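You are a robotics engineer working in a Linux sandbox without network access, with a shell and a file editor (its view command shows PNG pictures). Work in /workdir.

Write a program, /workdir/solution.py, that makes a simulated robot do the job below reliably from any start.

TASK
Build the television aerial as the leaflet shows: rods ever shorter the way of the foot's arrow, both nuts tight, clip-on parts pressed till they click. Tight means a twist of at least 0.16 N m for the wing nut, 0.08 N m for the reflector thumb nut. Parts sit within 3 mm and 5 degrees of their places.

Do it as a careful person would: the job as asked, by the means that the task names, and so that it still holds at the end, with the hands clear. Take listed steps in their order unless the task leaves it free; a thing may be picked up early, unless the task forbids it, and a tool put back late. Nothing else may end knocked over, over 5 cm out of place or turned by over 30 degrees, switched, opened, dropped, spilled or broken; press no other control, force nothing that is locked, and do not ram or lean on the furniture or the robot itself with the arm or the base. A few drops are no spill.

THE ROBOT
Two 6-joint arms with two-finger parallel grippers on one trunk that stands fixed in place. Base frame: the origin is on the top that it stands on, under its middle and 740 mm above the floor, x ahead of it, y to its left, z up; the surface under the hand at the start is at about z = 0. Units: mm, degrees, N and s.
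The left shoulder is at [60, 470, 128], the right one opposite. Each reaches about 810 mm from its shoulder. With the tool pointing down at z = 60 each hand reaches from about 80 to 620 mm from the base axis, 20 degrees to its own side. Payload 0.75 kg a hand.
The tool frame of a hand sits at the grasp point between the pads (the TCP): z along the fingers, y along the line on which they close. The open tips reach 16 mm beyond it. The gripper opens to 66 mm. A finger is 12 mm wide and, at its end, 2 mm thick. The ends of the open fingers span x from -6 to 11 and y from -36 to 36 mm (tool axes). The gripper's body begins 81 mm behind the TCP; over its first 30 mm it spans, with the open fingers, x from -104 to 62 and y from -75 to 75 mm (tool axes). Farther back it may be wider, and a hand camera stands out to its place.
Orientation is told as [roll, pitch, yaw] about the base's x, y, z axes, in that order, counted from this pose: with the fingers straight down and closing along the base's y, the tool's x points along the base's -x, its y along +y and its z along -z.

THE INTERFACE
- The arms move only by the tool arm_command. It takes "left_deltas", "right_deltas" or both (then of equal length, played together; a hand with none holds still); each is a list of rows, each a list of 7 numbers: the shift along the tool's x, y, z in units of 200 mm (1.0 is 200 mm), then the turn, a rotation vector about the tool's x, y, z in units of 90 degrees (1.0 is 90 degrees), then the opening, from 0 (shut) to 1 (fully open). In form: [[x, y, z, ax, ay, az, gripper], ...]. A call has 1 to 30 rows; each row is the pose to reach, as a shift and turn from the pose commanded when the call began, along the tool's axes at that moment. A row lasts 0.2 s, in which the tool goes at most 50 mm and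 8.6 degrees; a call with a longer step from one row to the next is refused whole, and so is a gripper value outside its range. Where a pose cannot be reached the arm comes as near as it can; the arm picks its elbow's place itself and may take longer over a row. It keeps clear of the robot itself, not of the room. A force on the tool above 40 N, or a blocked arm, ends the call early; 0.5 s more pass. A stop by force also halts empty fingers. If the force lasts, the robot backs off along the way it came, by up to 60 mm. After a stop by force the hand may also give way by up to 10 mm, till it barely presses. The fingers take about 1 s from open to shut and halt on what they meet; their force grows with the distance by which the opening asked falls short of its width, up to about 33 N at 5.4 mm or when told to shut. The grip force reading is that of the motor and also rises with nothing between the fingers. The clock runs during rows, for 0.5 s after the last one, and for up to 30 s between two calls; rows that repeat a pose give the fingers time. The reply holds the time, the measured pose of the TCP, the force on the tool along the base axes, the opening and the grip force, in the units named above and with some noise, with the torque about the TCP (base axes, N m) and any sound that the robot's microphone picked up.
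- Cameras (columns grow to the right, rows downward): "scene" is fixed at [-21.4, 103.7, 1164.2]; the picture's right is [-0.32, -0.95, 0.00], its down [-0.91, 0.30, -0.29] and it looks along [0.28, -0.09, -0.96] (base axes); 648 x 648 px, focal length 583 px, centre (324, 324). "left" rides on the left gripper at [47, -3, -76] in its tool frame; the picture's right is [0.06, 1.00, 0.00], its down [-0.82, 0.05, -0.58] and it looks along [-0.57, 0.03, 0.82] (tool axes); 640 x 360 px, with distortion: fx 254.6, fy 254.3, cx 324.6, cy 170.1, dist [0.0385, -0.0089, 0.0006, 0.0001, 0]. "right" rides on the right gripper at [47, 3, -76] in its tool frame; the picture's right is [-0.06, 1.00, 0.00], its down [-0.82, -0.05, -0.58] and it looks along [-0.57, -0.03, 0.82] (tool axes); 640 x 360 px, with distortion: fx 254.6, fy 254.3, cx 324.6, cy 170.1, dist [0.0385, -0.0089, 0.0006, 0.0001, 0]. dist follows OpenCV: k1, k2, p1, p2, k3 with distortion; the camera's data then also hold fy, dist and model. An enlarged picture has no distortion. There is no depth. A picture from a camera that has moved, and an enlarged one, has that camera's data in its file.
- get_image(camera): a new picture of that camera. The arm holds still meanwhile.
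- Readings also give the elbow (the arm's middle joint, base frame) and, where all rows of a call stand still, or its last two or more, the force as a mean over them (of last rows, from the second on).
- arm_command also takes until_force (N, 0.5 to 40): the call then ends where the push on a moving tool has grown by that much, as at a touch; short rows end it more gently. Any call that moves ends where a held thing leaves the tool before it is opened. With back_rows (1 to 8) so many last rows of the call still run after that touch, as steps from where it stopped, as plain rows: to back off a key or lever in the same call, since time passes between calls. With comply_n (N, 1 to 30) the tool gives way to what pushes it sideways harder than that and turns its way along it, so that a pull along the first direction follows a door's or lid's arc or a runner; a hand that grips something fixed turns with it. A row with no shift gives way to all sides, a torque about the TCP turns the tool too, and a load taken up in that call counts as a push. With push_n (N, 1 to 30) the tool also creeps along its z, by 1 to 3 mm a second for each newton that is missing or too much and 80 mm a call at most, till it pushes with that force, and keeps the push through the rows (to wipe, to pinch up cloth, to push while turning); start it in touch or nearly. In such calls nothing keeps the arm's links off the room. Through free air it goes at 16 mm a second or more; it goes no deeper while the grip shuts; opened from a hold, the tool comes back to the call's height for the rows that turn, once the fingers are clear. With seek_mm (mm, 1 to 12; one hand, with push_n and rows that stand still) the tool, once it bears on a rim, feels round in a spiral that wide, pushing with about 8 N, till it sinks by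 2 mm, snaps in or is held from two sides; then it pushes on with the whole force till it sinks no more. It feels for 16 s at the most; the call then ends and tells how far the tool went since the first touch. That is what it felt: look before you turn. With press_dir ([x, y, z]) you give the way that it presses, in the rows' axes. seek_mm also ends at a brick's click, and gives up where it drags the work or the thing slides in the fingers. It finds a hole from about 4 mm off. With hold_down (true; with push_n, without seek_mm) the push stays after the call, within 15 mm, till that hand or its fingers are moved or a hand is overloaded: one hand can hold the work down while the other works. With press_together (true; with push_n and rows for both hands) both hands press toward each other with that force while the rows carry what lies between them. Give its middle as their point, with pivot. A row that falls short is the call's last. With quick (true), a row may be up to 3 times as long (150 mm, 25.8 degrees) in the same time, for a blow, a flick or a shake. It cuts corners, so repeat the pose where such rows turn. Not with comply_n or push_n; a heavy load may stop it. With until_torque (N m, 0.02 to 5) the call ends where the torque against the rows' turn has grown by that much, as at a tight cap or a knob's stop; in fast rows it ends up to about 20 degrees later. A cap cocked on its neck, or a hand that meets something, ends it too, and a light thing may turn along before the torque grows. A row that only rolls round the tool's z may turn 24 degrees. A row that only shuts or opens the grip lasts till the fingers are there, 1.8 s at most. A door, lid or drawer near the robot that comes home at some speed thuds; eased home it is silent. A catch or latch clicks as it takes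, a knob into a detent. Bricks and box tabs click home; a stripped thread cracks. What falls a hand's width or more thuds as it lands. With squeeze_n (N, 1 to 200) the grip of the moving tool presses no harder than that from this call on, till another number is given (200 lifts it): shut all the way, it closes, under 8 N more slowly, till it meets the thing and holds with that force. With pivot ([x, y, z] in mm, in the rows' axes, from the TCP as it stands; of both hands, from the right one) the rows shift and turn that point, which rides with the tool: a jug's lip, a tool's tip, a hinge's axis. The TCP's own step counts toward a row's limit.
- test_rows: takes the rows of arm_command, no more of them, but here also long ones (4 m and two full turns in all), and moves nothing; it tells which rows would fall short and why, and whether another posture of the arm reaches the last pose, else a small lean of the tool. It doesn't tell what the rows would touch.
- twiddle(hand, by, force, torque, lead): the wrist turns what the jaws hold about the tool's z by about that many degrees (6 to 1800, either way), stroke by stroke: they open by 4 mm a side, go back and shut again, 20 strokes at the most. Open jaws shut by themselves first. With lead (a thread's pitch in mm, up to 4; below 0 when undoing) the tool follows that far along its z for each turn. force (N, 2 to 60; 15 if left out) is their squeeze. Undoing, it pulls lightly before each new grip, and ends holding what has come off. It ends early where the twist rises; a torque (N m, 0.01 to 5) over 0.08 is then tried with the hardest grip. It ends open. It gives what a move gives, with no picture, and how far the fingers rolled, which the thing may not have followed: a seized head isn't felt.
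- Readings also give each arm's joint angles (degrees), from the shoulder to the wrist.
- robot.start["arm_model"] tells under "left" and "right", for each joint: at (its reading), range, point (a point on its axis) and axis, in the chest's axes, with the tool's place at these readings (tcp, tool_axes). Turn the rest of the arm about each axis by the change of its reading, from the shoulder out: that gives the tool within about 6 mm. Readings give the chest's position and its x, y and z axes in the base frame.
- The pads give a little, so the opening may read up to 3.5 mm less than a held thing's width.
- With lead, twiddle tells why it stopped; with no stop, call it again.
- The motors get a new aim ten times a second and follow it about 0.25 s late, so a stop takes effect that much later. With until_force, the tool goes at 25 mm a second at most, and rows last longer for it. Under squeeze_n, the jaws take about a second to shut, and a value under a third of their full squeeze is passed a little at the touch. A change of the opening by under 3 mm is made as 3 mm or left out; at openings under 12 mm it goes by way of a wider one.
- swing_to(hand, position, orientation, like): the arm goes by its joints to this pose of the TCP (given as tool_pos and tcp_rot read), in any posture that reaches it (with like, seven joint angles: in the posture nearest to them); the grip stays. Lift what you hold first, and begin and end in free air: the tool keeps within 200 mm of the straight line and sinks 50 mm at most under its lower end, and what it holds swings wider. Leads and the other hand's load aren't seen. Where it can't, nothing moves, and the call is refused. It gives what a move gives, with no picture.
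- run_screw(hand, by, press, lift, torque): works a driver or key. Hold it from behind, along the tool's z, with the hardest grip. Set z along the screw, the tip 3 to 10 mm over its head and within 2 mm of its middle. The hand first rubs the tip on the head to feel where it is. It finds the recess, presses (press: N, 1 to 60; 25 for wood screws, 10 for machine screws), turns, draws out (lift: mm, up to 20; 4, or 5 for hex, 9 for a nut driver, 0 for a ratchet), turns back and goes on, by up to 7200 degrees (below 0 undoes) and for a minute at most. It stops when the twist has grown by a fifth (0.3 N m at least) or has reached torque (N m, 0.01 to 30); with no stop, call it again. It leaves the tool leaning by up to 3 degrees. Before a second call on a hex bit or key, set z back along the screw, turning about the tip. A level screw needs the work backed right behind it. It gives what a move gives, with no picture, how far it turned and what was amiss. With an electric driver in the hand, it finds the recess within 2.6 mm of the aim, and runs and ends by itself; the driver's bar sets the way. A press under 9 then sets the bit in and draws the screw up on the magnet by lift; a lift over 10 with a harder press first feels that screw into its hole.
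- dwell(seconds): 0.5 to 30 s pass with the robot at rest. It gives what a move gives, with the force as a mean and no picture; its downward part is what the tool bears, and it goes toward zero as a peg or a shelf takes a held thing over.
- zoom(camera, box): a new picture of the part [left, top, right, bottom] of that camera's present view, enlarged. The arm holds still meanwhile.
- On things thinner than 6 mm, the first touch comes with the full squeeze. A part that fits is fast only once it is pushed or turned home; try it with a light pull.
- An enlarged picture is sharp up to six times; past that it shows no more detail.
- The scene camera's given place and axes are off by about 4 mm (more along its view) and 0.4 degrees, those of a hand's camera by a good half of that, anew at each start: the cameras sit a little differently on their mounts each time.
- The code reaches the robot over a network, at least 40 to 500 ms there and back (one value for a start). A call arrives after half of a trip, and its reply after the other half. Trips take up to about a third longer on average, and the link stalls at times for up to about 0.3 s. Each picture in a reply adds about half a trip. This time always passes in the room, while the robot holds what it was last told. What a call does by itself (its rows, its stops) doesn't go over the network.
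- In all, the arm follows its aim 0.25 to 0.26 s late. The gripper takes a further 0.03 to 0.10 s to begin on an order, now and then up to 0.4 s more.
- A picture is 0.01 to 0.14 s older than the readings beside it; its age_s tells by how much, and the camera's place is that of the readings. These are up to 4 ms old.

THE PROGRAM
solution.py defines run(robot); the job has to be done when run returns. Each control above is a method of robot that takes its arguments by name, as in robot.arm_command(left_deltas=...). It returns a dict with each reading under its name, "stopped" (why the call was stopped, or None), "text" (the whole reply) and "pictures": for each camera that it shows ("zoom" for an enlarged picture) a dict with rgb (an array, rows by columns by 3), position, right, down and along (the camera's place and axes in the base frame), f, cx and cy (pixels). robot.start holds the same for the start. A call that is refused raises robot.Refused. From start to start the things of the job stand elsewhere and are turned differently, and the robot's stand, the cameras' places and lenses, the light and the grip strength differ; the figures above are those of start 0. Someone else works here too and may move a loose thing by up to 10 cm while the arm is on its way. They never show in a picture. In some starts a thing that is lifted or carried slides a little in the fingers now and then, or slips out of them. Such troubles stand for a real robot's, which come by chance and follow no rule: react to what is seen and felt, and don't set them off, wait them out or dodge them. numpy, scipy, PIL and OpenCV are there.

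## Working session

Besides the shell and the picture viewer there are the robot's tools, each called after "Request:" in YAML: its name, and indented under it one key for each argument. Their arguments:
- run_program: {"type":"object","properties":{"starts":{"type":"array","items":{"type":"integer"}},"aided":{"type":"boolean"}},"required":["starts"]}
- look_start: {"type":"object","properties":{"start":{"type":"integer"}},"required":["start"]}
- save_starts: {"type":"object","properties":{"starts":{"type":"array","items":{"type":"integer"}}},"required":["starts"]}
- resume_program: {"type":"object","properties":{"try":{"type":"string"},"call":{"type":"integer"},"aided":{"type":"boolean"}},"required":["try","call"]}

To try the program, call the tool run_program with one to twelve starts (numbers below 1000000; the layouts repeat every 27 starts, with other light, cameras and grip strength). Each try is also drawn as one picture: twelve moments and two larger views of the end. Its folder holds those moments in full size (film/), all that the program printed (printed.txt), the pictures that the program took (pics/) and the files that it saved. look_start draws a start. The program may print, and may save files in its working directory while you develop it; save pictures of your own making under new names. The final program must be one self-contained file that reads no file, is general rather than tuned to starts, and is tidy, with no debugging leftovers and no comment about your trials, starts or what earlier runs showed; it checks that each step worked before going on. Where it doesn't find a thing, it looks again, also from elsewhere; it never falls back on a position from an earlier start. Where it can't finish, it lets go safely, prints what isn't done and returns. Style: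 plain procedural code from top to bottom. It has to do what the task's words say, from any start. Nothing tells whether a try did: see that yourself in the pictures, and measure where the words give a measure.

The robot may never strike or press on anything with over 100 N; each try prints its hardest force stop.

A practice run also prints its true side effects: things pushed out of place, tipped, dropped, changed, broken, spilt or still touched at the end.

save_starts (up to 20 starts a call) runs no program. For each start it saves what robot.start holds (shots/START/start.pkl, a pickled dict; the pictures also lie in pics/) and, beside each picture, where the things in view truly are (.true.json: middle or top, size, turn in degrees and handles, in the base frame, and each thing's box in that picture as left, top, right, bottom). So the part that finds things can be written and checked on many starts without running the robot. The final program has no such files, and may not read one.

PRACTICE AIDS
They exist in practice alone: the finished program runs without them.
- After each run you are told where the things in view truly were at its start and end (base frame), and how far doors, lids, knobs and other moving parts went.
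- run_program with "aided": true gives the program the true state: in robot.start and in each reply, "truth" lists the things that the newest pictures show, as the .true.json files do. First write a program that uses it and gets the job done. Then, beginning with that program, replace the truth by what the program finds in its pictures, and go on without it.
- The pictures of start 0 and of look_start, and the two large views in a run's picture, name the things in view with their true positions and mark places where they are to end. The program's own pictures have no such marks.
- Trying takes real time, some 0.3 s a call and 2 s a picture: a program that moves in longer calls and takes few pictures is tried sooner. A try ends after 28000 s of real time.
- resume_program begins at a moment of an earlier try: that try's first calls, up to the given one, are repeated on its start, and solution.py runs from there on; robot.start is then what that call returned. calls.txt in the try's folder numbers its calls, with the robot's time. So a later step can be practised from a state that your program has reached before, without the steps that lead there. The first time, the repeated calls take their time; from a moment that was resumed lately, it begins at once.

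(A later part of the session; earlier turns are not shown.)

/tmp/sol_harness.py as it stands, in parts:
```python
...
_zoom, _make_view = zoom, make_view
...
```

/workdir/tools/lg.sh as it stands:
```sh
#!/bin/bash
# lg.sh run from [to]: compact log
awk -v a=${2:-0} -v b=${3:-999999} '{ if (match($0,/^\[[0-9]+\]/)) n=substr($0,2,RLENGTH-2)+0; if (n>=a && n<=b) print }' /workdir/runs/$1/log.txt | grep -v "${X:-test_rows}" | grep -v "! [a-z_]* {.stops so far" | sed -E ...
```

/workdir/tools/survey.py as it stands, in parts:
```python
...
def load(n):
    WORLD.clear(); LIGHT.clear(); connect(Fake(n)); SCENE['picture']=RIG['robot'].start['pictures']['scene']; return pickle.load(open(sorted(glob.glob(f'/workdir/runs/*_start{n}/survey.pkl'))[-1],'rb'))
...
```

View /tmp/s.png

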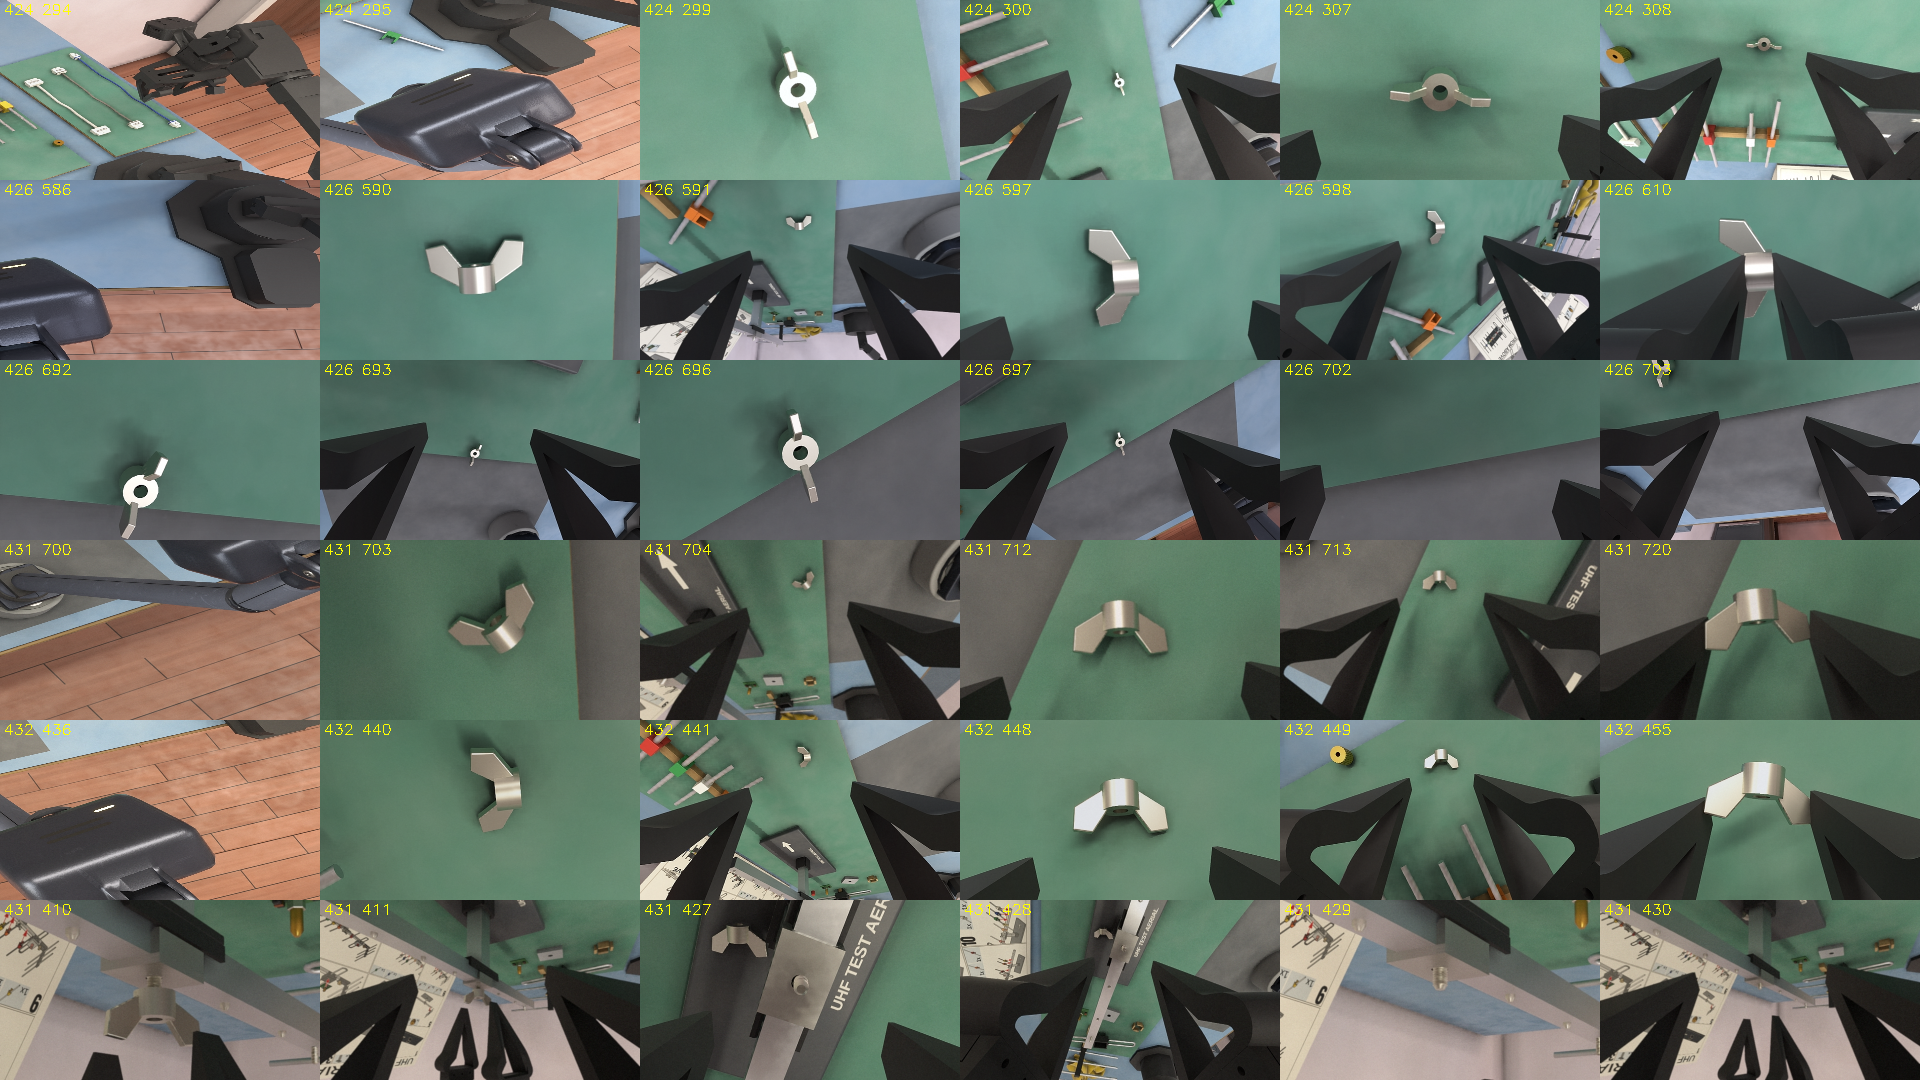

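Request:
run_program:
  starts: [434,436,437,438,439,440,441,442,443,444,445,446]
  aided: false

```text
start 434: the program ran to its end; ended at 2454 s after 1427 calls; force stops 0; side effects: none; picture: runs/063_start434/film.png
truly, at the start (base frame, mm): aerial boom middle [151.0, -44.0, 8.0], turned 91.0 degrees; boom clamp middle [94.0, -282.0, 6.0], turned -83.0 degrees; reflector grid middle [360.0, 425.0, 58.0], turned -90.0 degrees; balun board middle [448.0, 264.0, 24.0], turned -107.0 degrees; aerial mast middle [146.0, 306.0, 16.0], turned -72.0 degrees; wing nut middle [261.0, -278.0, 15.0], turned 120.0 degrees; red aerial rod middle [224.0, -334.0, 15.0], turned -5.0 degrees; orange aerial rod middle [385.0, -225.0, 21.0], turned -90.0 degrees; yellow aerial rod middle [385.0, -400.0, 21.0], turned -90.0 degrees; green aerial rod middle [385.0, -295.0, 21.0], turned -90.0 degrees; blue aerial rod middle [385.0, -365.0, 21.0], turned -90.0 degrees; white aerial rod middle [385.0, -260.0, 21.0], turned -90.0 degrees; reflector thumb nut middle [157.0, -326.0, 7.0], turned -94.0 degrees; dipole loop middle [360.0, 350.0, 26.0], turned -90.0 degrees; grey dipole lid middle [315.0, 285.0, 13.0], turned -90.0 degrees; red dust cap middle [265.0, 255.0, 17.0], turned -2.0 degrees
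truly, at the end (base frame, mm): aerial boom middle [365.0, 29.0, 130.0], turned -90.0 degrees; boom clamp middle [365.0, 31.0, 131.0], turned 91.0 degrees; reflector grid middle [365.0, 214.0, 171.0], turned -90.0 degrees; balun board middle [365.0, 149.0, 156.0], turned 90.0 degrees; aerial mast middle [365.0, 30.0, 83.0], turned 90.0 degrees; wing nut middle [365.0, 30.0, 145.0], turned 139.0 degrees; red aerial rod middle [365.0, 84.0, 134.0], turned 90.0 degrees; orange aerial rod middle [365.0, -15.0, 134.0], turned 90.0 degrees; yellow aerial rod middle [365.0, -55.0, 134.0], turned 90.0 degrees; green aerial rod middle [365.0, -95.0, 134.0], turned 90.0 degrees; blue aerial rod middle [365.0, -134.0, 134.0], turned 90.0 degrees; white aerial rod middle [365.0, -172.0, 134.0], turned 90.0 degrees; reflector thumb nut middle [365.0, 199.0, 143.0], turned 54.0 degrees; dipole loop middle [365.0, 149.0, 139.0], turned 90.0 degrees; grey dipole lid middle [365.0, 149.0, 155.0], turned 90.0 degrees; red dust cap middle [365.0, 150.0, 169.0], turned 173.0 degrees
wing nut: the wing nut is not tight
thumb nut: the thumb nut does not lie as it did
The aerial is built.

start 436: the program ran to its end; ended at 2299 s after 1376 calls; force stops 0; side effects: none; picture: runs/063_start436/film.png
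truly, at the start (base frame, mm): aerial boom middle [180.0, -2.0, 20.0], turned 119.0 degrees; boom clamp middle [123.0, -227.0, 6.0], turned -91.0 degrees; reflector grid middle [473.0, 415.0, 58.0], turned 90.0 degrees; balun board middle [520.0, 350.0, 21.0], turned -138.0 degrees; aerial mast middle [143.0, 318.0, 15.0], turned -62.0 degrees; wing nut middle [183.0, -364.0, 15.0], turned -170.0 degrees; red aerial rod middle [385.0, -330.0, 21.0], turned -90.0 degrees; orange aerial rod middle [385.0, -225.0, 21.0], turned -90.0 degrees; yellow aerial rod middle [385.0, -400.0, 21.0], turned -90.0 degrees; green aerial rod middle [385.0, -295.0, 21.0], turned -90.0 degrees; blue aerial rod middle [385.0, -365.0, 21.0], turned -90.0 degrees; white aerial rod middle [252.0, -334.0, 15.0], turned 177.0 degrees; reflector thumb nut middle [174.0, -299.0, 15.0], turned 167.0 degrees; dipole loop middle [360.0, 350.0, 26.0], turned -90.0 degrees; grey dipole lid middle [391.0, 285.0, 13.0], turned 3.0 degrees; red dust cap middle [481.0, 298.0, 17.0], turned -57.0 degrees
truly, at the end (base frame, mm): aerial boom middle [365.0, 31.0, 130.0], turned -90.0 degrees; boom clamp middle [365.0, 30.0, 131.0], turned 90.0 degrees; reflector grid middle [365.0, 215.0, 171.0], turned -90.0 degrees; aerial mast middle [365.0, 30.0, 83.0], turned 90.0 degrees; wing nut middle [365.0, 30.0, 145.0], turned 46.0 degrees; red aerial rod middle [365.0, 86.0, 134.0], turned 90.0 degrees; orange aerial rod middle [365.0, -13.0, 134.0], turned 90.0 degrees; yellow aerial rod middle [365.0, -53.0, 134.0], turned 90.0 degrees; green aerial rod middle [365.0, -93.0, 134.0], turned 90.0 degrees; blue aerial rod middle [365.0, -132.0, 134.0], turned 90.0 degrees; white aerial rod middle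 [365.0, -170.0, 134.0], turned 90.0 degrees; reflector thumb nut middle [365.0, 201.0, 143.0], turned 111.0 degrees; dipole loop middle [365.0, 151.0, 139.0], turned 90.0 degrees; grey dipole lid middle [365.0, 151.0, 155.0], turned -90.0 degrees; red dust cap middle [365.0, 151.0, 169.0], turned 118.0 degrees; white lead plug middle [243.0, -493.0, 13.0], turned 3.0 degrees
clamp: the clamp does not lie as it did
The aerial is built.

start 437: the program ran to its end; ended at 3107 s after 1760 calls; force stops 0; side effects: none; picture: runs/063_start437/film.png
truly, at the start (base frame, mm): aerial boom middle [205.0, -80.0, 20.0], turned -90.0 degrees; boom clamp middle [80.0, -340.0, 6.0], turned 118.0 degrees; reflector grid middle [360.0, 325.0, 58.0], turned -90.0 degrees; balun board middle [408.0, 170.0, 24.0], turned -133.0 degrees; aerial mast middle [194.0, 261.0, 19.0], turned -31.0 degrees; wing nut middle [237.0, -383.0, 15.0], turned -171.0 degrees; red aerial rod middle [385.0, -430.0, 21.0], turned -90.0 degrees; orange aerial rod middle [424.0, -325.0, 15.0], turned -6.0 degrees; yellow aerial rod middle [491.0, -528.0, 12.0], turned -87.0 degrees; green aerial rod middle [385.0, -395.0, 21.0], turned -90.0 degrees; blue aerial rod middle [385.0, -465.0, 21.0], turned -90.0 degrees; white aerial rod middle [385.0, -360.0, 21.0], turned -90.0 degrees; reflector thumb nut middle [177.0, -370.0, 15.0], turned -180.0 degrees; dipole loop middle [360.0, 250.0, 26.0], turned -90.0 degrees; grey dipole lid middle [315.0, 185.0, 13.0], turned -90.0 degrees; red dust cap middle [486.0, 181.0, 17.0], turned -77.0 degrees
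truly, at the end (base frame, mm): aerial boom middle [365.0, -70.0, 130.0], turned -90.0 degrees; boom clamp middle [365.0, -71.0, 131.0], turned -90.0 degrees; reflector grid middle [365.0, 114.0, 171.0], turned -90.0 degrees; balun board middle [365.0, 50.0, 156.0], turned -90.0 degrees; aerial mast middle [365.0, -70.0, 83.0], turned 90.0 degrees; wing nut middle [365.0, -70.0, 145.0], turned 89.0 degrees; red aerial rod middle [365.0, -15.0, 134.0], turned -90.0 degrees; orange aerial rod middle [365.0, -114.0, 134.0], turned 90.0 degrees; yellow aerial rod middle [365.0, -154.0, 134.0], turned 90.0 degrees; green aerial rod middle [365.0, -194.0, 134.0], turned 90.0 degrees; blue aerial rod middle [365.0, -233.0, 134.0], turned 90.0 degrees; white aerial rod middle [365.0, -271.0, 134.0], turned 90.0 degrees; reflector thumb nut middle [365.0, 100.0, 143.0], turned 166.0 degrees; dipole loop middle [365.0, 50.0, 139.0], turned 90.0 degrees; grey dipole lid middle [365.0, 50.0, 155.0], turned -90.0 degrees; red dust cap middle [365.0, 50.0, 169.0], turned 98.0 degrees
lid: the left arm was stopped: stopped in row 8 (left hand): the held thing left the tool; the commanded pose is now the measured one
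lid: the left arm does not reach that far
putting back: the left arm has no free way
putting back: the left arm has no free way
putting back: the left arm has no free way
orange: the right arm was stopped: stopped in row 6 (right hand): the held thing left the tool; the commanded pose is now the measured one
The aerial is built.

start 438: the program ran to its end; ended at 2544 s after 1571 calls; force stops 0; side effects: none; picture: runs/063_start438/film.png
truly, at the start (base frame, mm): aerial boom middle [205.0, -80.0, 20.0], turned -90.0 degrees; boom clamp middle [260.0, -323.0, 14.0], turned 77.0 degrees; reflector grid middle [360.0, 325.0, 58.0], turned -90.0 degrees; balun board middle [405.0, 168.0, 24.0], turned -127.0 degrees; aerial mast middle [132.0, 197.0, 16.0], turned 74.0 degrees; wing nut middle [175.0, -372.0, 15.0], turned -128.0 degrees; red aerial rod middle [255.0, -463.0, 15.0], turned 172.0 degrees; orange aerial rod middle [385.0, -325.0, 21.0], turned -90.0 degrees; yellow aerial rod middle [385.0, -500.0, 21.0], turned -90.0 degrees; green aerial rod middle [385.0, -395.0, 21.0], turned -90.0 degrees; blue aerial rod middle [385.0, -465.0, 21.0], turned -90.0 degrees; white aerial rod middle [385.0, -360.0, 21.0], turned -90.0 degrees; reflector thumb nut middle [217.0, -384.0, 15.0], turned -148.0 degrees; dipole loop middle [360.0, 250.0, 26.0], turned -90.0 degrees; grey dipole lid middle [281.0, 144.0, 13.0], turned 78.0 degrees; red dust cap middle [519.0, 270.0, 9.0], turned -18.0 degrees
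truly, at the end (base frame, mm): aerial boom middle [365.0, -70.0, 130.0], turned -90.0 degrees; boom clamp middle [365.0, -70.0, 131.0], turned -90.0 degrees; reflector grid middle [364.0, 114.0, 171.0], turned -90.0 degrees; balun board middle [365.0, 50.0, 156.0], turned -89.0 degrees; aerial mast middle [366.0, -70.0, 83.0], turned 90.0 degrees; wing nut middle [366.0, -70.0, 145.0], turned -93.0 degrees; red aerial rod middle [365.0, -15.0, 134.0], turned -90.0 degrees; orange aerial rod middle [366.0, -114.0, 134.0], turned -89.0 degrees; yellow aerial rod middle [366.0, -154.0, 134.0], turned 91.0 degrees; green aerial rod middle [366.0, -194.0, 134.0], turned 90.0 degrees; blue aerial rod middle [367.0, -233.0, 134.0], turned 90.0 degrees; white aerial rod middle [367.0, -271.0, 134.0], turned 90.0 degrees; reflector thumb nut middle [364.0, 100.0, 143.0], turned -29.0 degrees; dipole loop middle [365.0, 50.0, 139.0], turned 90.0 degrees; grey dipole lid middle [365.0, 50.0, 155.0], turned -90.0 degrees; red dust cap middle [365.0, 50.0, 169.0], turned -48.0 degrees
cap: the cap and its place are not to be made out
The aerial is built.

start 439: the program ran to its end; ended at 2389 s after 1452 calls; force stops 0; side effects: none; picture: runs/063_start439/film.png
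truly, at the start (base frame, mm): aerial boom middle [233.0, -122.0, 20.0], turned 95.0 degrees; boom clamp middle [135.0, -308.0, 6.0], turned -51.0 degrees; reflector grid middle [360.0, 325.0, 58.0], turned -90.0 degrees; balun board middle [415.0, 175.0, 24.0], turned 105.0 degrees; aerial mast middle [202.0, 292.0, 19.0], turned -101.0 degrees; wing nut middle [249.0, -374.0, 15.0], turned 38.0 degrees; red aerial rod middle [356.0, -427.0, 15.0], turned -5.0 degrees; orange aerial rod middle [385.0, -325.0, 21.0], turned -90.0 degrees; yellow aerial rod middle [385.0, -500.0, 21.0], turned -90.0 degrees; green aerial rod middle [385.0, -395.0, 21.0], turned -90.0 degrees; blue aerial rod middle [385.0, -465.0, 21.0], turned -90.0 degrees; white aerial rod middle [385.0, -360.0, 21.0], turned -90.0 degrees; reflector thumb nut middle [194.0, -372.0, 15.0], turned -76.0 degrees; dipole loop middle [387.0, 245.0, 26.0], turned -82.0 degrees; grey dipole lid middle [328.0, 160.0, 13.0], turned 8.0 degrees; red dust cap middle [545.0, 212.0, 9.0], turned 119.0 degrees
truly, at the end (base frame, mm): aerial boom middle [365.0, -69.0, 130.0], turned -89.0 degrees; boom clamp middle [365.0, -70.0, 131.0], turned 91.0 degrees; reflector grid middle [363.0, 115.0, 171.0], turned -89.0 degrees; aerial mast middle [365.0, -70.0, 83.0], turned 90.0 degrees; wing nut middle [365.0, -70.0, 145.0], turned 151.0 degrees; red aerial rod middle [364.0, -14.0, 134.0], turned -90.0 degrees; orange aerial rod middle [365.0, -113.0, 134.0], turned 90.0 degrees; yellow aerial rod middle [366.0, -153.0, 134.0], turned 91.0 degrees; green aerial rod middle [366.0, -193.0, 134.0], turned 91.0 degrees; blue aerial rod middle [367.0, -232.0, 134.0], turned 91.0 degrees; white aerial rod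 middle [367.0, -270.0, 134.0], turned 90.0 degrees; reflector thumb nut middle [363.0, 101.0, 143.0], turned 12.0 degrees; dipole loop middle [364.0, 51.0, 139.0], turned 91.0 degrees; grey dipole lid middle [364.0, 51.0, 155.0], turned 91.0 degrees; red dust cap middle [364.0, 51.0, 169.0], turned -149.0 degrees; yellow cloth middle [320.0, 534.0, 20.0], its own corners [[227.0, 604.0, 1.0], [262.0, 502.0, 1.0], [382.0, 439.0, 1.0], [313.0, 620.0, 18.0]], 22% lying open
The aerial is built.

start 440: the program ran to its end; ended at 2405 s after 1343 calls; force stops 0; side effects: none; picture: runs/063_start440/film.png
truly, at the start (base frame, mm): aerial boom middle [242.0, 92.0, 20.0], turned 88.0 degrees; boom clamp middle [229.0, -194.0, 14.0], turned -153.0 degrees; reflector grid middle [317.0, 434.0, 58.0], turned 101.0 degrees; balun board middle [370.0, 278.0, 24.0], turned -170.0 degrees; aerial mast middle [151.0, 304.0, 16.0], turned 22.0 degrees; wing nut middle [237.0, -303.0, 15.0], turned -63.0 degrees; red aerial rod middle [385.0, -330.0, 21.0], turned -90.0 degrees; orange aerial rod middle [385.0, -225.0, 21.0], turned -90.0 degrees; yellow aerial rod middle [353.0, -405.0, 15.0], turned -106.0 degrees; green aerial rod middle [385.0, -295.0, 21.0], turned -90.0 degrees; blue aerial rod middle [163.0, -257.0, 13.0], turned -173.0 degrees; white aerial rod middle [385.0, -260.0, 21.0], turned -90.0 degrees; reflector thumb nut middle [198.0, -460.0, 7.0], turned 179.0 degrees; dipole loop middle [360.0, 350.0, 26.0], turned -90.0 degrees; grey dipole lid middle [315.0, 285.0, 13.0], turned -90.0 degrees; red dust cap middle [449.0, 280.0, 17.0], turned 124.0 degrees
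truly, at the end (base frame, mm): aerial boom middle [365.0, 30.0, 130.0], turned -90.0 degrees; boom clamp middle [365.0, 30.0, 131.0], turned -91.0 degrees; reflector grid middle [365.0, 214.0, 171.0], turned -90.0 degrees; balun board middle [365.0, 150.0, 156.0], turned 90.0 degrees; aerial mast middle [365.0, 30.0, 83.0], turned 90.0 degrees; wing nut middle [365.0, 30.0, 145.0], turned -38.0 degrees; red aerial rod middle [365.0, 85.0, 134.0], turned 90.0 degrees; orange aerial rod middle [365.0, -14.0, 134.0], turned 90.0 degrees; yellow aerial rod middle [365.0, -54.0, 134.0], turned 90.0 degrees; green aerial rod middle [366.0, -94.0, 134.0], turned 90.0 degrees; blue aerial rod middle [366.0, -133.0, 134.0], turned 90.0 degrees; white aerial rod middle [366.0, -171.0, 134.0], turned 90.0 degrees; reflector thumb nut middle [365.0, 200.0, 143.0], turned 62.0 degrees; dipole loop middle [365.0, 150.0, 139.0], turned 90.0 degrees; grey dipole lid middle [365.0, 150.0, 155.0], turned 90.0 degrees; red dust cap middle [365.0, 150.0, 169.0], turned -99.0 degrees
The aerial is built.

start 441: the program ran to its end; ended at 2318 s after 1359 calls; force stops 0; side effects: none; picture: runs/063_start441/film.png
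truly, at the start (base frame, mm): aerial boom middle [205.0, -80.0, 20.0], turned -90.0 degrees; boom clamp middle [193.0, -529.0, 9.0], turned -35.0 degrees; reflector grid middle [360.0, 325.0, 58.0], turned -90.0 degrees; balun board middle [523.0, 182.0, 21.0], turned -139.0 degrees; aerial mast middle [205.0, 271.0, 19.0], turned -65.0 degrees; wing nut middle [256.0, -374.0, 15.0], turned 146.0 degrees; red aerial rod middle [385.0, -430.0, 21.0], turned -90.0 degrees; orange aerial rod middle [385.0, -325.0, 21.0], turned -90.0 degrees; yellow aerial rod middle [429.0, -536.0, 13.0], turned -97.0 degrees; green aerial rod middle [385.0, -395.0, 21.0], turned -90.0 degrees; blue aerial rod middle [385.0, -465.0, 21.0], turned -90.0 degrees; white aerial rod middle [385.0, -360.0, 21.0], turned -90.0 degrees; reflector thumb nut middle [508.0, -378.0, 15.0], turned -70.0 degrees; dipole loop middle [360.0, 250.0, 26.0], turned -90.0 degrees; grey dipole lid middle [315.0, 185.0, 13.0], turned -90.0 degrees; red dust cap middle [319.0, 396.0, 7.0], turned -180.0 degrees
truly, at the end (base frame, mm): aerial boom middle [365.0, -70.0, 130.0], turned -89.0 degrees; boom clamp middle [365.0, -70.0, 131.0], turned 91.0 degrees; reflector grid middle [363.0, 115.0, 171.0], turned -89.0 degrees; balun board middle [364.0, 50.0, 156.0], turned -90.0 degrees; aerial mast middle [365.0, -70.0, 83.0], turned 91.0 degrees; wing nut middle [365.0, -70.0, 145.0], turned 175.0 degrees; red aerial rod middle [365.0, -15.0, 134.0], turned -90.0 degrees; orange aerial rod middle [366.0, -114.0, 134.0], turned -89.0 degrees; yellow aerial rod middle [366.0, -154.0, 134.0], turned 91.0 degrees; green aerial rod middle [367.0, -194.0, 134.0], turned 90.0 degrees; blue aerial rod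 middle [368.0, -233.0, 134.0], turned 91.0 degrees; white aerial rod middle [368.0, -271.0, 134.0], turned -89.0 degrees; reflector thumb nut middle [363.0, 100.0, 143.0], turned 78.0 degrees; dipole loop middle [364.0, 50.0, 139.0], turned -89.0 degrees; grey dipole lid middle [364.0, 50.0, 155.0], turned -89.0 degrees; red dust cap middle [364.0, 50.0, 169.0], turned 108.0 degrees
The aerial is built.

start 442: the program ran to its end; ended at 2677 s after 1389 calls; force stops 0; side effects: none; picture: runs/063_start442/film.png
truly, at the start (base frame, mm): aerial boom middle [137.0, -128.0, 17.0], turned -77.0 degrees; boom clamp middle [231.0, -434.0, 6.0], turned -174.0 degrees; reflector grid middle [315.0, 464.0, 58.0], turned -78.0 degrees; balun board middle [271.0, 244.0, 24.0], turned -167.0 degrees; aerial mast middle [174.0, 341.0, 18.0], turned -33.0 degrees; wing nut middle [251.0, -342.0, 15.0], turned -180.0 degrees; red aerial rod middle [385.0, -330.0, 21.0], turned -90.0 degrees; orange aerial rod middle [385.0, -225.0, 21.0], turned -90.0 degrees; yellow aerial rod middle [385.0, -400.0, 21.0], turned -90.0 degrees; green aerial rod middle [385.0, -295.0, 21.0], turned -90.0 degrees; blue aerial rod middle [385.0, -365.0, 21.0], turned -90.0 degrees; white aerial rod middle [385.0, -260.0, 21.0], turned -90.0 degrees; reflector thumb nut middle [232.0, -376.0, 15.0], turned -155.0 degrees; dipole loop middle [360.0, 350.0, 26.0], turned -90.0 degrees; grey dipole lid middle [335.0, 272.0, 13.0], turned -75.0 degrees; red dust cap middle [456.0, 256.0, 17.0], turned -143.0 degrees
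truly, at the end (base frame, mm): aerial boom middle [366.0, 29.0, 130.0], turned -91.0 degrees; boom clamp middle [366.0, 30.0, 131.0], turned 89.0 degrees; reflector grid middle [368.0, 214.0, 171.0], turned -91.0 degrees; aerial mast middle [365.0, 30.0, 83.0], turned 90.0 degrees; wing nut middle [365.0, 30.0, 145.0], turned -11.0 degrees; red aerial rod middle [366.0, 84.0, 134.0], turned -91.0 degrees; orange aerial rod middle [365.0, -15.0, 134.0], turned 89.0 degrees; yellow aerial rod middle [365.0, -55.0, 134.0], turned 89.0 degrees; green aerial rod middle [364.0, -95.0, 134.0], turned 89.0 degrees; blue aerial rod middle [364.0, -134.0, 134.0], turned 89.0 degrees; white aerial rod middle [363.0, -172.0, 134.0], turned 89.0 degrees; reflector thumb nut middle [368.0, 199.0, 143.0], turned -72.0 degrees; dipole loop middle [367.0, 149.0, 139.0], turned 89.0 degrees; grey dipole lid middle [367.0, 149.0, 155.0], turned 89.0 degrees; red dust cap middle [367.0, 149.0, 169.0], turned 20.0 degrees; white lead plug middle [246.0, -493.0, 13.0], turned 0.0 degrees
The aerial is built.

start 443: the program ran to its end; ended at 2546 s after 1588 calls; force stops 0; side effects: none; picture: runs/063_start443/film.png
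truly, at the start (base frame, mm): aerial boom middle [132.0, -210.0, 17.0], turned -80.0 degrees; boom clamp middle [122.0, -644.0, 6.0], turned -22.0 degrees; reflector grid middle [360.0, 225.0, 58.0], turned -90.0 degrees; balun board middle [474.0, 65.0, 24.0], turned 38.0 degrees; aerial mast middle [182.0, 143.0, 19.0], turned 141.0 degrees; wing nut middle [213.0, -593.0, 15.0], turned 101.0 degrees; red aerial rod middle [385.0, -530.0, 21.0], turned -90.0 degrees; orange aerial rod middle [385.0, -425.0, 21.0], turned -90.0 degrees; yellow aerial rod middle [385.0, -600.0, 21.0], turned -90.0 degrees; green aerial rod middle [385.0, -495.0, 21.0], turned -90.0 degrees; blue aerial rod middle [385.0, -565.0, 21.0], turned -90.0 degrees; white aerial rod middle [249.0, -459.0, 15.0], turned 81.0 degrees; reflector thumb nut middle [285.0, -561.0, 15.0], turned 141.0 degrees; dipole loop middle [360.0, 150.0, 26.0], turned -90.0 degrees; grey dipole lid middle [274.0, 59.0, 13.0], turned -50.0 degrees; red dust cap middle [452.0, 296.0, 7.0], turned 179.0 degrees
truly, at the end (base frame, mm): aerial boom middle [364.0, -170.0, 130.0], turned -90.0 degrees; boom clamp middle [365.0, -170.0, 131.0], turned 90.0 degrees; reflector grid middle [364.0, 15.0, 171.0], turned -90.0 degrees; balun board middle [364.0, -50.0, 156.0], turned -90.0 degrees; aerial mast middle [364.0, -170.0, 83.0], turned 90.0 degrees; wing nut middle [364.0, -170.0, 145.0], turned 43.0 degrees; red aerial rod middle [364.0, -115.0, 134.0], turned 90.0 degrees; orange aerial rod middle [365.0, -214.0, 134.0], turned -90.0 degrees; yellow aerial rod middle [365.0, -254.0, 134.0], turned -90.0 degrees; green aerial rod middle [365.0, -294.0, 134.0], turned 90.0 degrees; blue aerial rod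 middle [365.0, -333.0, 134.0], turned 90.0 degrees; white aerial rod middle [365.0, -371.0, 134.0], turned 90.0 degrees; reflector thumb nut middle [364.0, 0.0, 143.0], turned -1.0 degrees; dipole loop middle [364.0, -50.0, 139.0], turned 90.0 degrees; grey dipole lid middle [364.0, -50.0, 155.0], turned 90.0 degrees; red dust cap middle [364.0, -50.0, 169.0], turned -122.0 degrees
cap: the fingers do not get to the cap
The aerial is built.

start 444: the program ran to its end; ended at 3000 s after 1355 calls; force stops 0; side effects: none; picture: runs/063_start444/film.png
truly, at the start (base frame, mm): aerial boom middle [205.0, 20.0, 20.0], turned -90.0 degrees; boom clamp middle [246.0, -429.0, 11.0], turned 58.0 degrees; reflector grid middle [360.0, 425.0, 58.0], turned -90.0 degrees; balun board middle [412.0, 265.0, 24.0], turned -68.0 degrees; aerial mast middle [121.0, 264.0, 14.0], turned -73.0 degrees; wing nut middle [259.0, -257.0, 15.0], turned -115.0 degrees; red aerial rod middle [385.0, -330.0, 21.0], turned -90.0 degrees; orange aerial rod middle [385.0, -225.0, 21.0], turned -90.0 degrees; yellow aerial rod middle [385.0, -400.0, 21.0], turned -90.0 degrees; green aerial rod middle [385.0, -295.0, 21.0], turned -90.0 degrees; blue aerial rod middle [385.0, -365.0, 21.0], turned -90.0 degrees; white aerial rod middle [385.0, -260.0, 21.0], turned -90.0 degrees; reflector thumb nut middle [181.0, -333.0, 15.0], turned 126.0 degrees; dipole loop middle [360.0, 350.0, 26.0], turned -90.0 degrees; grey dipole lid middle [334.0, 259.0, 13.0], turned -176.0 degrees; white lead plug middle [434.0, -493.0, 13.0], turned 179.0 degrees
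truly, at the end (base frame, mm): aerial boom middle [366.0, 30.0, 130.0], turned -90.0 degrees; boom clamp middle [366.0, 30.0, 131.0], turned -92.0 degrees; reflector grid middle [367.0, 215.0, 171.0], turned -91.0 degrees; balun board middle [367.0, 150.0, 156.0], turned 89.0 degrees; aerial mast middle [366.0, 30.0, 83.0], turned 90.0 degrees; wing nut middle [366.0, 30.0, 145.0], turned -160.0 degrees; red aerial rod middle [366.0, 85.0, 134.0], turned 89.0 degrees; orange aerial rod middle [365.0, -14.0, 134.0], turned 90.0 degrees; yellow aerial rod middle [365.0, -54.0, 134.0], turned 90.0 degrees; green aerial rod middle [365.0, -94.0, 134.0], turned 89.0 degrees; blue aerial rod middle [365.0, -133.0, 134.0], turned 90.0 degrees; white aerial rod middle [364.0, -171.0, 134.0], turned 89.0 degrees; reflector thumb nut middle [367.0, 200.0, 143.0], turned 61.0 degrees; dipole loop middle [366.0, 150.0, 139.0], turned 90.0 degrees; grey dipole lid middle [366.0, 150.0, 155.0], turned -90.0 degrees; red dust cap middle [366.0, 150.0, 169.0], turned -62.0 degrees
clamp: the right arm does not reach that far
The aerial is built.

start 445: the program ran to its end; ended at 3430 s after 1595 calls; force stops 0; side effects: none; picture: runs/063_start445/film.png
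truly, at the start (base frame, mm): aerial boom middle [218.0, 17.0, 20.0], turned -96.0 degrees; boom clamp middle [163.0, -235.0, 9.0], turned 81.0 degrees; reflector grid middle [360.0, 425.0, 58.0], turned -90.0 degrees; balun board middle [445.0, 491.0, 21.0], turned 178.0 degrees; aerial mast middle [139.0, 282.0, 15.0], turned 27.0 degrees; wing nut middle [193.0, -387.0, 15.0], turned 25.0 degrees; red aerial rod middle [191.0, -283.0, 15.0], turned 83.0 degrees; orange aerial rod middle [385.0, -225.0, 21.0], turned -90.0 degrees; yellow aerial rod middle [385.0, -400.0, 21.0], turned -90.0 degrees; green aerial rod middle [385.0, -295.0, 21.0], turned -90.0 degrees; blue aerial rod middle [472.0, -340.0, 15.0], turned -96.0 degrees; white aerial rod middle [385.0, -260.0, 21.0], turned -90.0 degrees; reflector thumb nut middle [264.0, -337.0, 15.0], turned -90.0 degrees; dipole loop middle [360.0, 350.0, 26.0], turned -90.0 degrees; grey dipole lid middle [380.0, 267.0, 13.0], turned 160.0 degrees; red dust cap middle [491.0, 270.0, 17.0], turned 70.0 degrees
truly, at the end (base frame, mm): aerial boom middle [365.0, 30.0, 130.0], turned -90.0 degrees; boom clamp middle [365.0, 30.0, 131.0], turned -90.0 degrees; reflector grid middle [364.0, 214.0, 171.0], turned -89.0 degrees; balun board middle [364.0, 150.0, 156.0], turned -90.0 degrees; aerial mast middle [365.0, 30.0, 83.0], turned 90.0 degrees; wing nut middle [365.0, 30.0, 145.0], turned 117.0 degrees; red aerial rod middle [365.0, 85.0, 134.0], turned 90.0 degrees; orange aerial rod middle [365.0, -14.0, 134.0], turned 90.0 degrees; yellow aerial rod middle [366.0, -54.0, 134.0], turned 90.0 degrees; green aerial rod middle [366.0, -94.0, 134.0], turned 90.0 degrees; blue aerial rod middle [366.0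, -133.0, 134.0], turned 91.0 degrees; white aerial rod middle [367.0, -171.0, 134.0], turned 90.0 degrees; reflector thumb nut middle [364.0, 200.0, 143.0], turned 172.0 degrees; dipole loop middle [364.0, 150.0, 139.0], turned 90.0 degrees; grey dipole lid middle [364.0, 150.0, 155.0], turned 90.0 degrees; red dust cap middle [364.0, 150.0, 169.0], turned -65.0 degrees
balun: the balun does not go into its place
cap: the cap does not lie as it did
The aerial is built.

start 446: the program ran to its end; ended at 2187 s after 1380 calls; force stops 0; side effects: none; picture: runs/063_start446/film.png
truly, at the start (base frame, mm): aerial boom middle [205.0, -80.0, 20.0], turned -90.0 degrees; boom clamp middle [220.0, -527.0, 11.0], turned 89.0 degrees; reflector grid middle [403.0, 315.0, 58.0], turned -87.0 degrees; balun board middle [519.0, 187.0, 21.0], turned 136.0 degrees; aerial mast middle [149.0, 237.0, 16.0], turned 52.0 degrees; wing nut middle [265.0, -479.0, 15.0], turned -16.0 degrees; red aerial rod middle [385.0, -430.0, 21.0], turned -90.0 degrees; orange aerial rod middle [385.0, -325.0, 21.0], turned -90.0 degrees; yellow aerial rod middle [385.0, -500.0, 21.0], turned -90.0 degrees; green aerial rod middle [385.0, -395.0, 21.0], turned -90.0 degrees; blue aerial rod middle [385.0, -465.0, 21.0], turned -90.0 degrees; white aerial rod middle [385.0, -360.0, 21.0], turned -90.0 degrees; reflector thumb nut middle [187.0, -424.0, 15.0], turned -106.0 degrees; dipole loop middle [360.0, 250.0, 26.0], turned -90.0 degrees; grey dipole lid middle [326.0, 167.0, 13.0], turned -54.0 degrees; red dust cap middle [415.0, 152.0, 17.0], turned 142.0 degrees
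truly, at the end (base frame, mm): aerial boom middle [365.0, -70.0, 130.0], turned -90.0 degrees; boom clamp middle [365.0, -70.0, 131.0], turned 90.0 degrees; reflector grid middle [366.0, 115.0, 171.0], turned -90.0 degrees; aerial mast middle [365.0, -70.0, 83.0], turned 90.0 degrees; wing nut middle [365.0, -70.0, 145.0], turned -117.0 degrees; red aerial rod middle [365.0, -15.0, 134.0], turned -90.0 degrees; orange aerial rod middle [365.0, -114.0, 134.0], turned 90.0 degrees; yellow aerial rod middle [365.0, -154.0, 134.0], turned 90.0 degrees; green aerial rod middle [365.0, -194.0, 134.0], turned 90.0 degrees; blue aerial rod middle [365.0, -233.0, 134.0], turned 90.0 degrees; white aerial rod middle [364.0, -271.0, 134.0], turned 90.0 degrees; reflector thumb nut middle [366.0, 100.0, 143.0], turned -60.0 degrees; dipole loop middle [365.0, 50.0, 139.0], turned 90.0 degrees; grey dipole lid middle [365.0, 50.0, 155.0], turned 90.0 degrees; red dust cap middle [365.0, 50.0, 169.0], turned 150.0 degrees; yellow cloth middle [320.0, 534.0, 20.0], its own corners [[227.0, 603.0, 1.0], [262.0, 502.0, 1.0], [383.0, 439.0, 1.0], [313.0, 620.0, 18.0]], 22% lying open
The aerial is built.
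```

```bash
cd /workdir && python - <<'E'
import glob,json,os,numpy as np,cv2
rows=[]
for s,y0 in ((436,30),(439,-70),(442,30),(446,-70)):
    d=f'runs/063_start{s}/pics'
    fs=sorted(glob.glob(d+'/*_zoom.png'),key=lambda f:int(os.path.basename(f).split('_')[0]))
    aim=np.array([365,y0+120,158.]); c=[]
    for f in fs:
        j=json.load(open(f[:-4]+'.json'))
        if 'position' not in j: j=list(j.values())[0]
        p=np.array(j['position']); al=np.array(j['along']); v=aim-p; z=v@al
        if z<20 or p[2]>900: continue
        u=j['cx']+j['f']*(v@np.array(j['right']))/z; w=j['cy']+j['f']*(v@np.array(j['down']))/z
        if j['f']/z>3.5 and 150<u<490 and 30<w<330: c.append(f)
    c=c[len(c)//4:]
    ims=[]
    for f in [c[i] for i in np.linspace(0,len(c)-1,10).astype(int)]:
        im=cv2.resize(cv2.imread(f),(192,108)); cv2.putText(im,f'{s} '+os.path.basename(f)[:-9],(3,14),0,0.45,(0,255,255),1); ims.append(im)
    rows.append(np.hstack(ims))
cv2.imwrite('/tmp/balun_check.png',np.vstack(rows))
im=cv2.imread('runs/063_start441/film.png'); cv2.imwrite('/tmp/end441.png',cv2.resize(im[600:1000,100:540],None,fx=2.5,fy=2.5,interpolation=cv2.INTER_CUBIC))
E
f=$(ls shots/0/pics/*scene*.true.json | head -1); python -c "
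import json,sys
d=json.load(open('$f'))
print(type(d), (list(d)[:5] if isinstance(d,dict) else len(d)))
x=d if isinstance(d,list) else next(v for v in d.values() if isinstance(v,list))
for t in x[:3]: print(t)
print({k for t in x for k in t})
"; W=220 tools/lg.sh 061_start417 165 200
```

```text
<class 'dict'> ['time_s', 'things']
{'name': 'aerial boom', 'centre': [103.0, -77.0, 12.0], 'size': [420.0, 15.0, 24.0], 'yaw': -95.0, 'tilt': 0, 'foot_top_z': [0.0, 25.0], 'box': [285, 382, 493, 439]}
{'name': 'boom clamp', 'centre': [158.0, -344.0, 10.0], 'size': [30.0, 22.0, 11.0], 'yaw': 174.0, 'tilt': 17, 'foot_top_z': [0.0, 20.0], 'box': [497, 336, 512, 353]}
{'name': 'reflector grid', 'centre': [411.0, 456.0, 58.0], 'size': [50.0, 250.0, 100.0], 'yaw': 97.0, 'tilt': 0, 'foot_top_z': [8.0, 108.0], 'box': [62, 275, 114, 392]}
{'yaw', 'tilt', 'size', 'centre', 'name', 'box', 'foot_top_z'}
[165] observe Q1.00 right d[-1.41 -1.46 0.22]/0.3 clamp:1.00x422 moved [ 0.04 -0.11 0.44]/2.9
[167] settle 1 calls, miss [-0.23 -1.37 -0.65] 0.2 bias [-0.07 0.02 -0. 0.03 0.02 -0.1 ] F [ 2. -0.7 0.3]
[168] settle 1 calls, miss [-0.7 -1.39 -0.63] 0.3 bias [-0.07 0.02 -0. 0.03 0.02 -0.1 ] F [2.9 0.8 0.5]
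[172] observe Q0.89 right d[-0.42 0.08 -0.37]/0.1 clamp:0.89x324 
[172] grip [ 1.43 -0.15 -1.01] [ 0.43 3.97 -0.34] width 21.4
[181] > lower_into_place right 0 4.0
[185] observe Q0.75 left d[-0.21 2.34 -0.58]/1.0 right d[ 0.73 0.78 -0.89]/0.3 foot:0.80x989 boom:0.81x1521 clamp:0.87x774 mast:0.72x1040 
[185] grip [ 1.39 -0.09 -0.89] [ 0.26 4.14 -0.39] width 21.4
[185] < lower_into_place TROUBLE the right arm does not reach that far
[185] < do_step TROUBLE the right arm does not reach that far
[185] FAILED clamp the right arm does not reach that far
[185] checkpoint fail1
[185] > put_down right right w22/34 at [200. 0. 16.] lean 6 up 1.0 out 40 q34
[189] > let_go right 34
[191] > do_step clamp 1
[191] > take_stock
```

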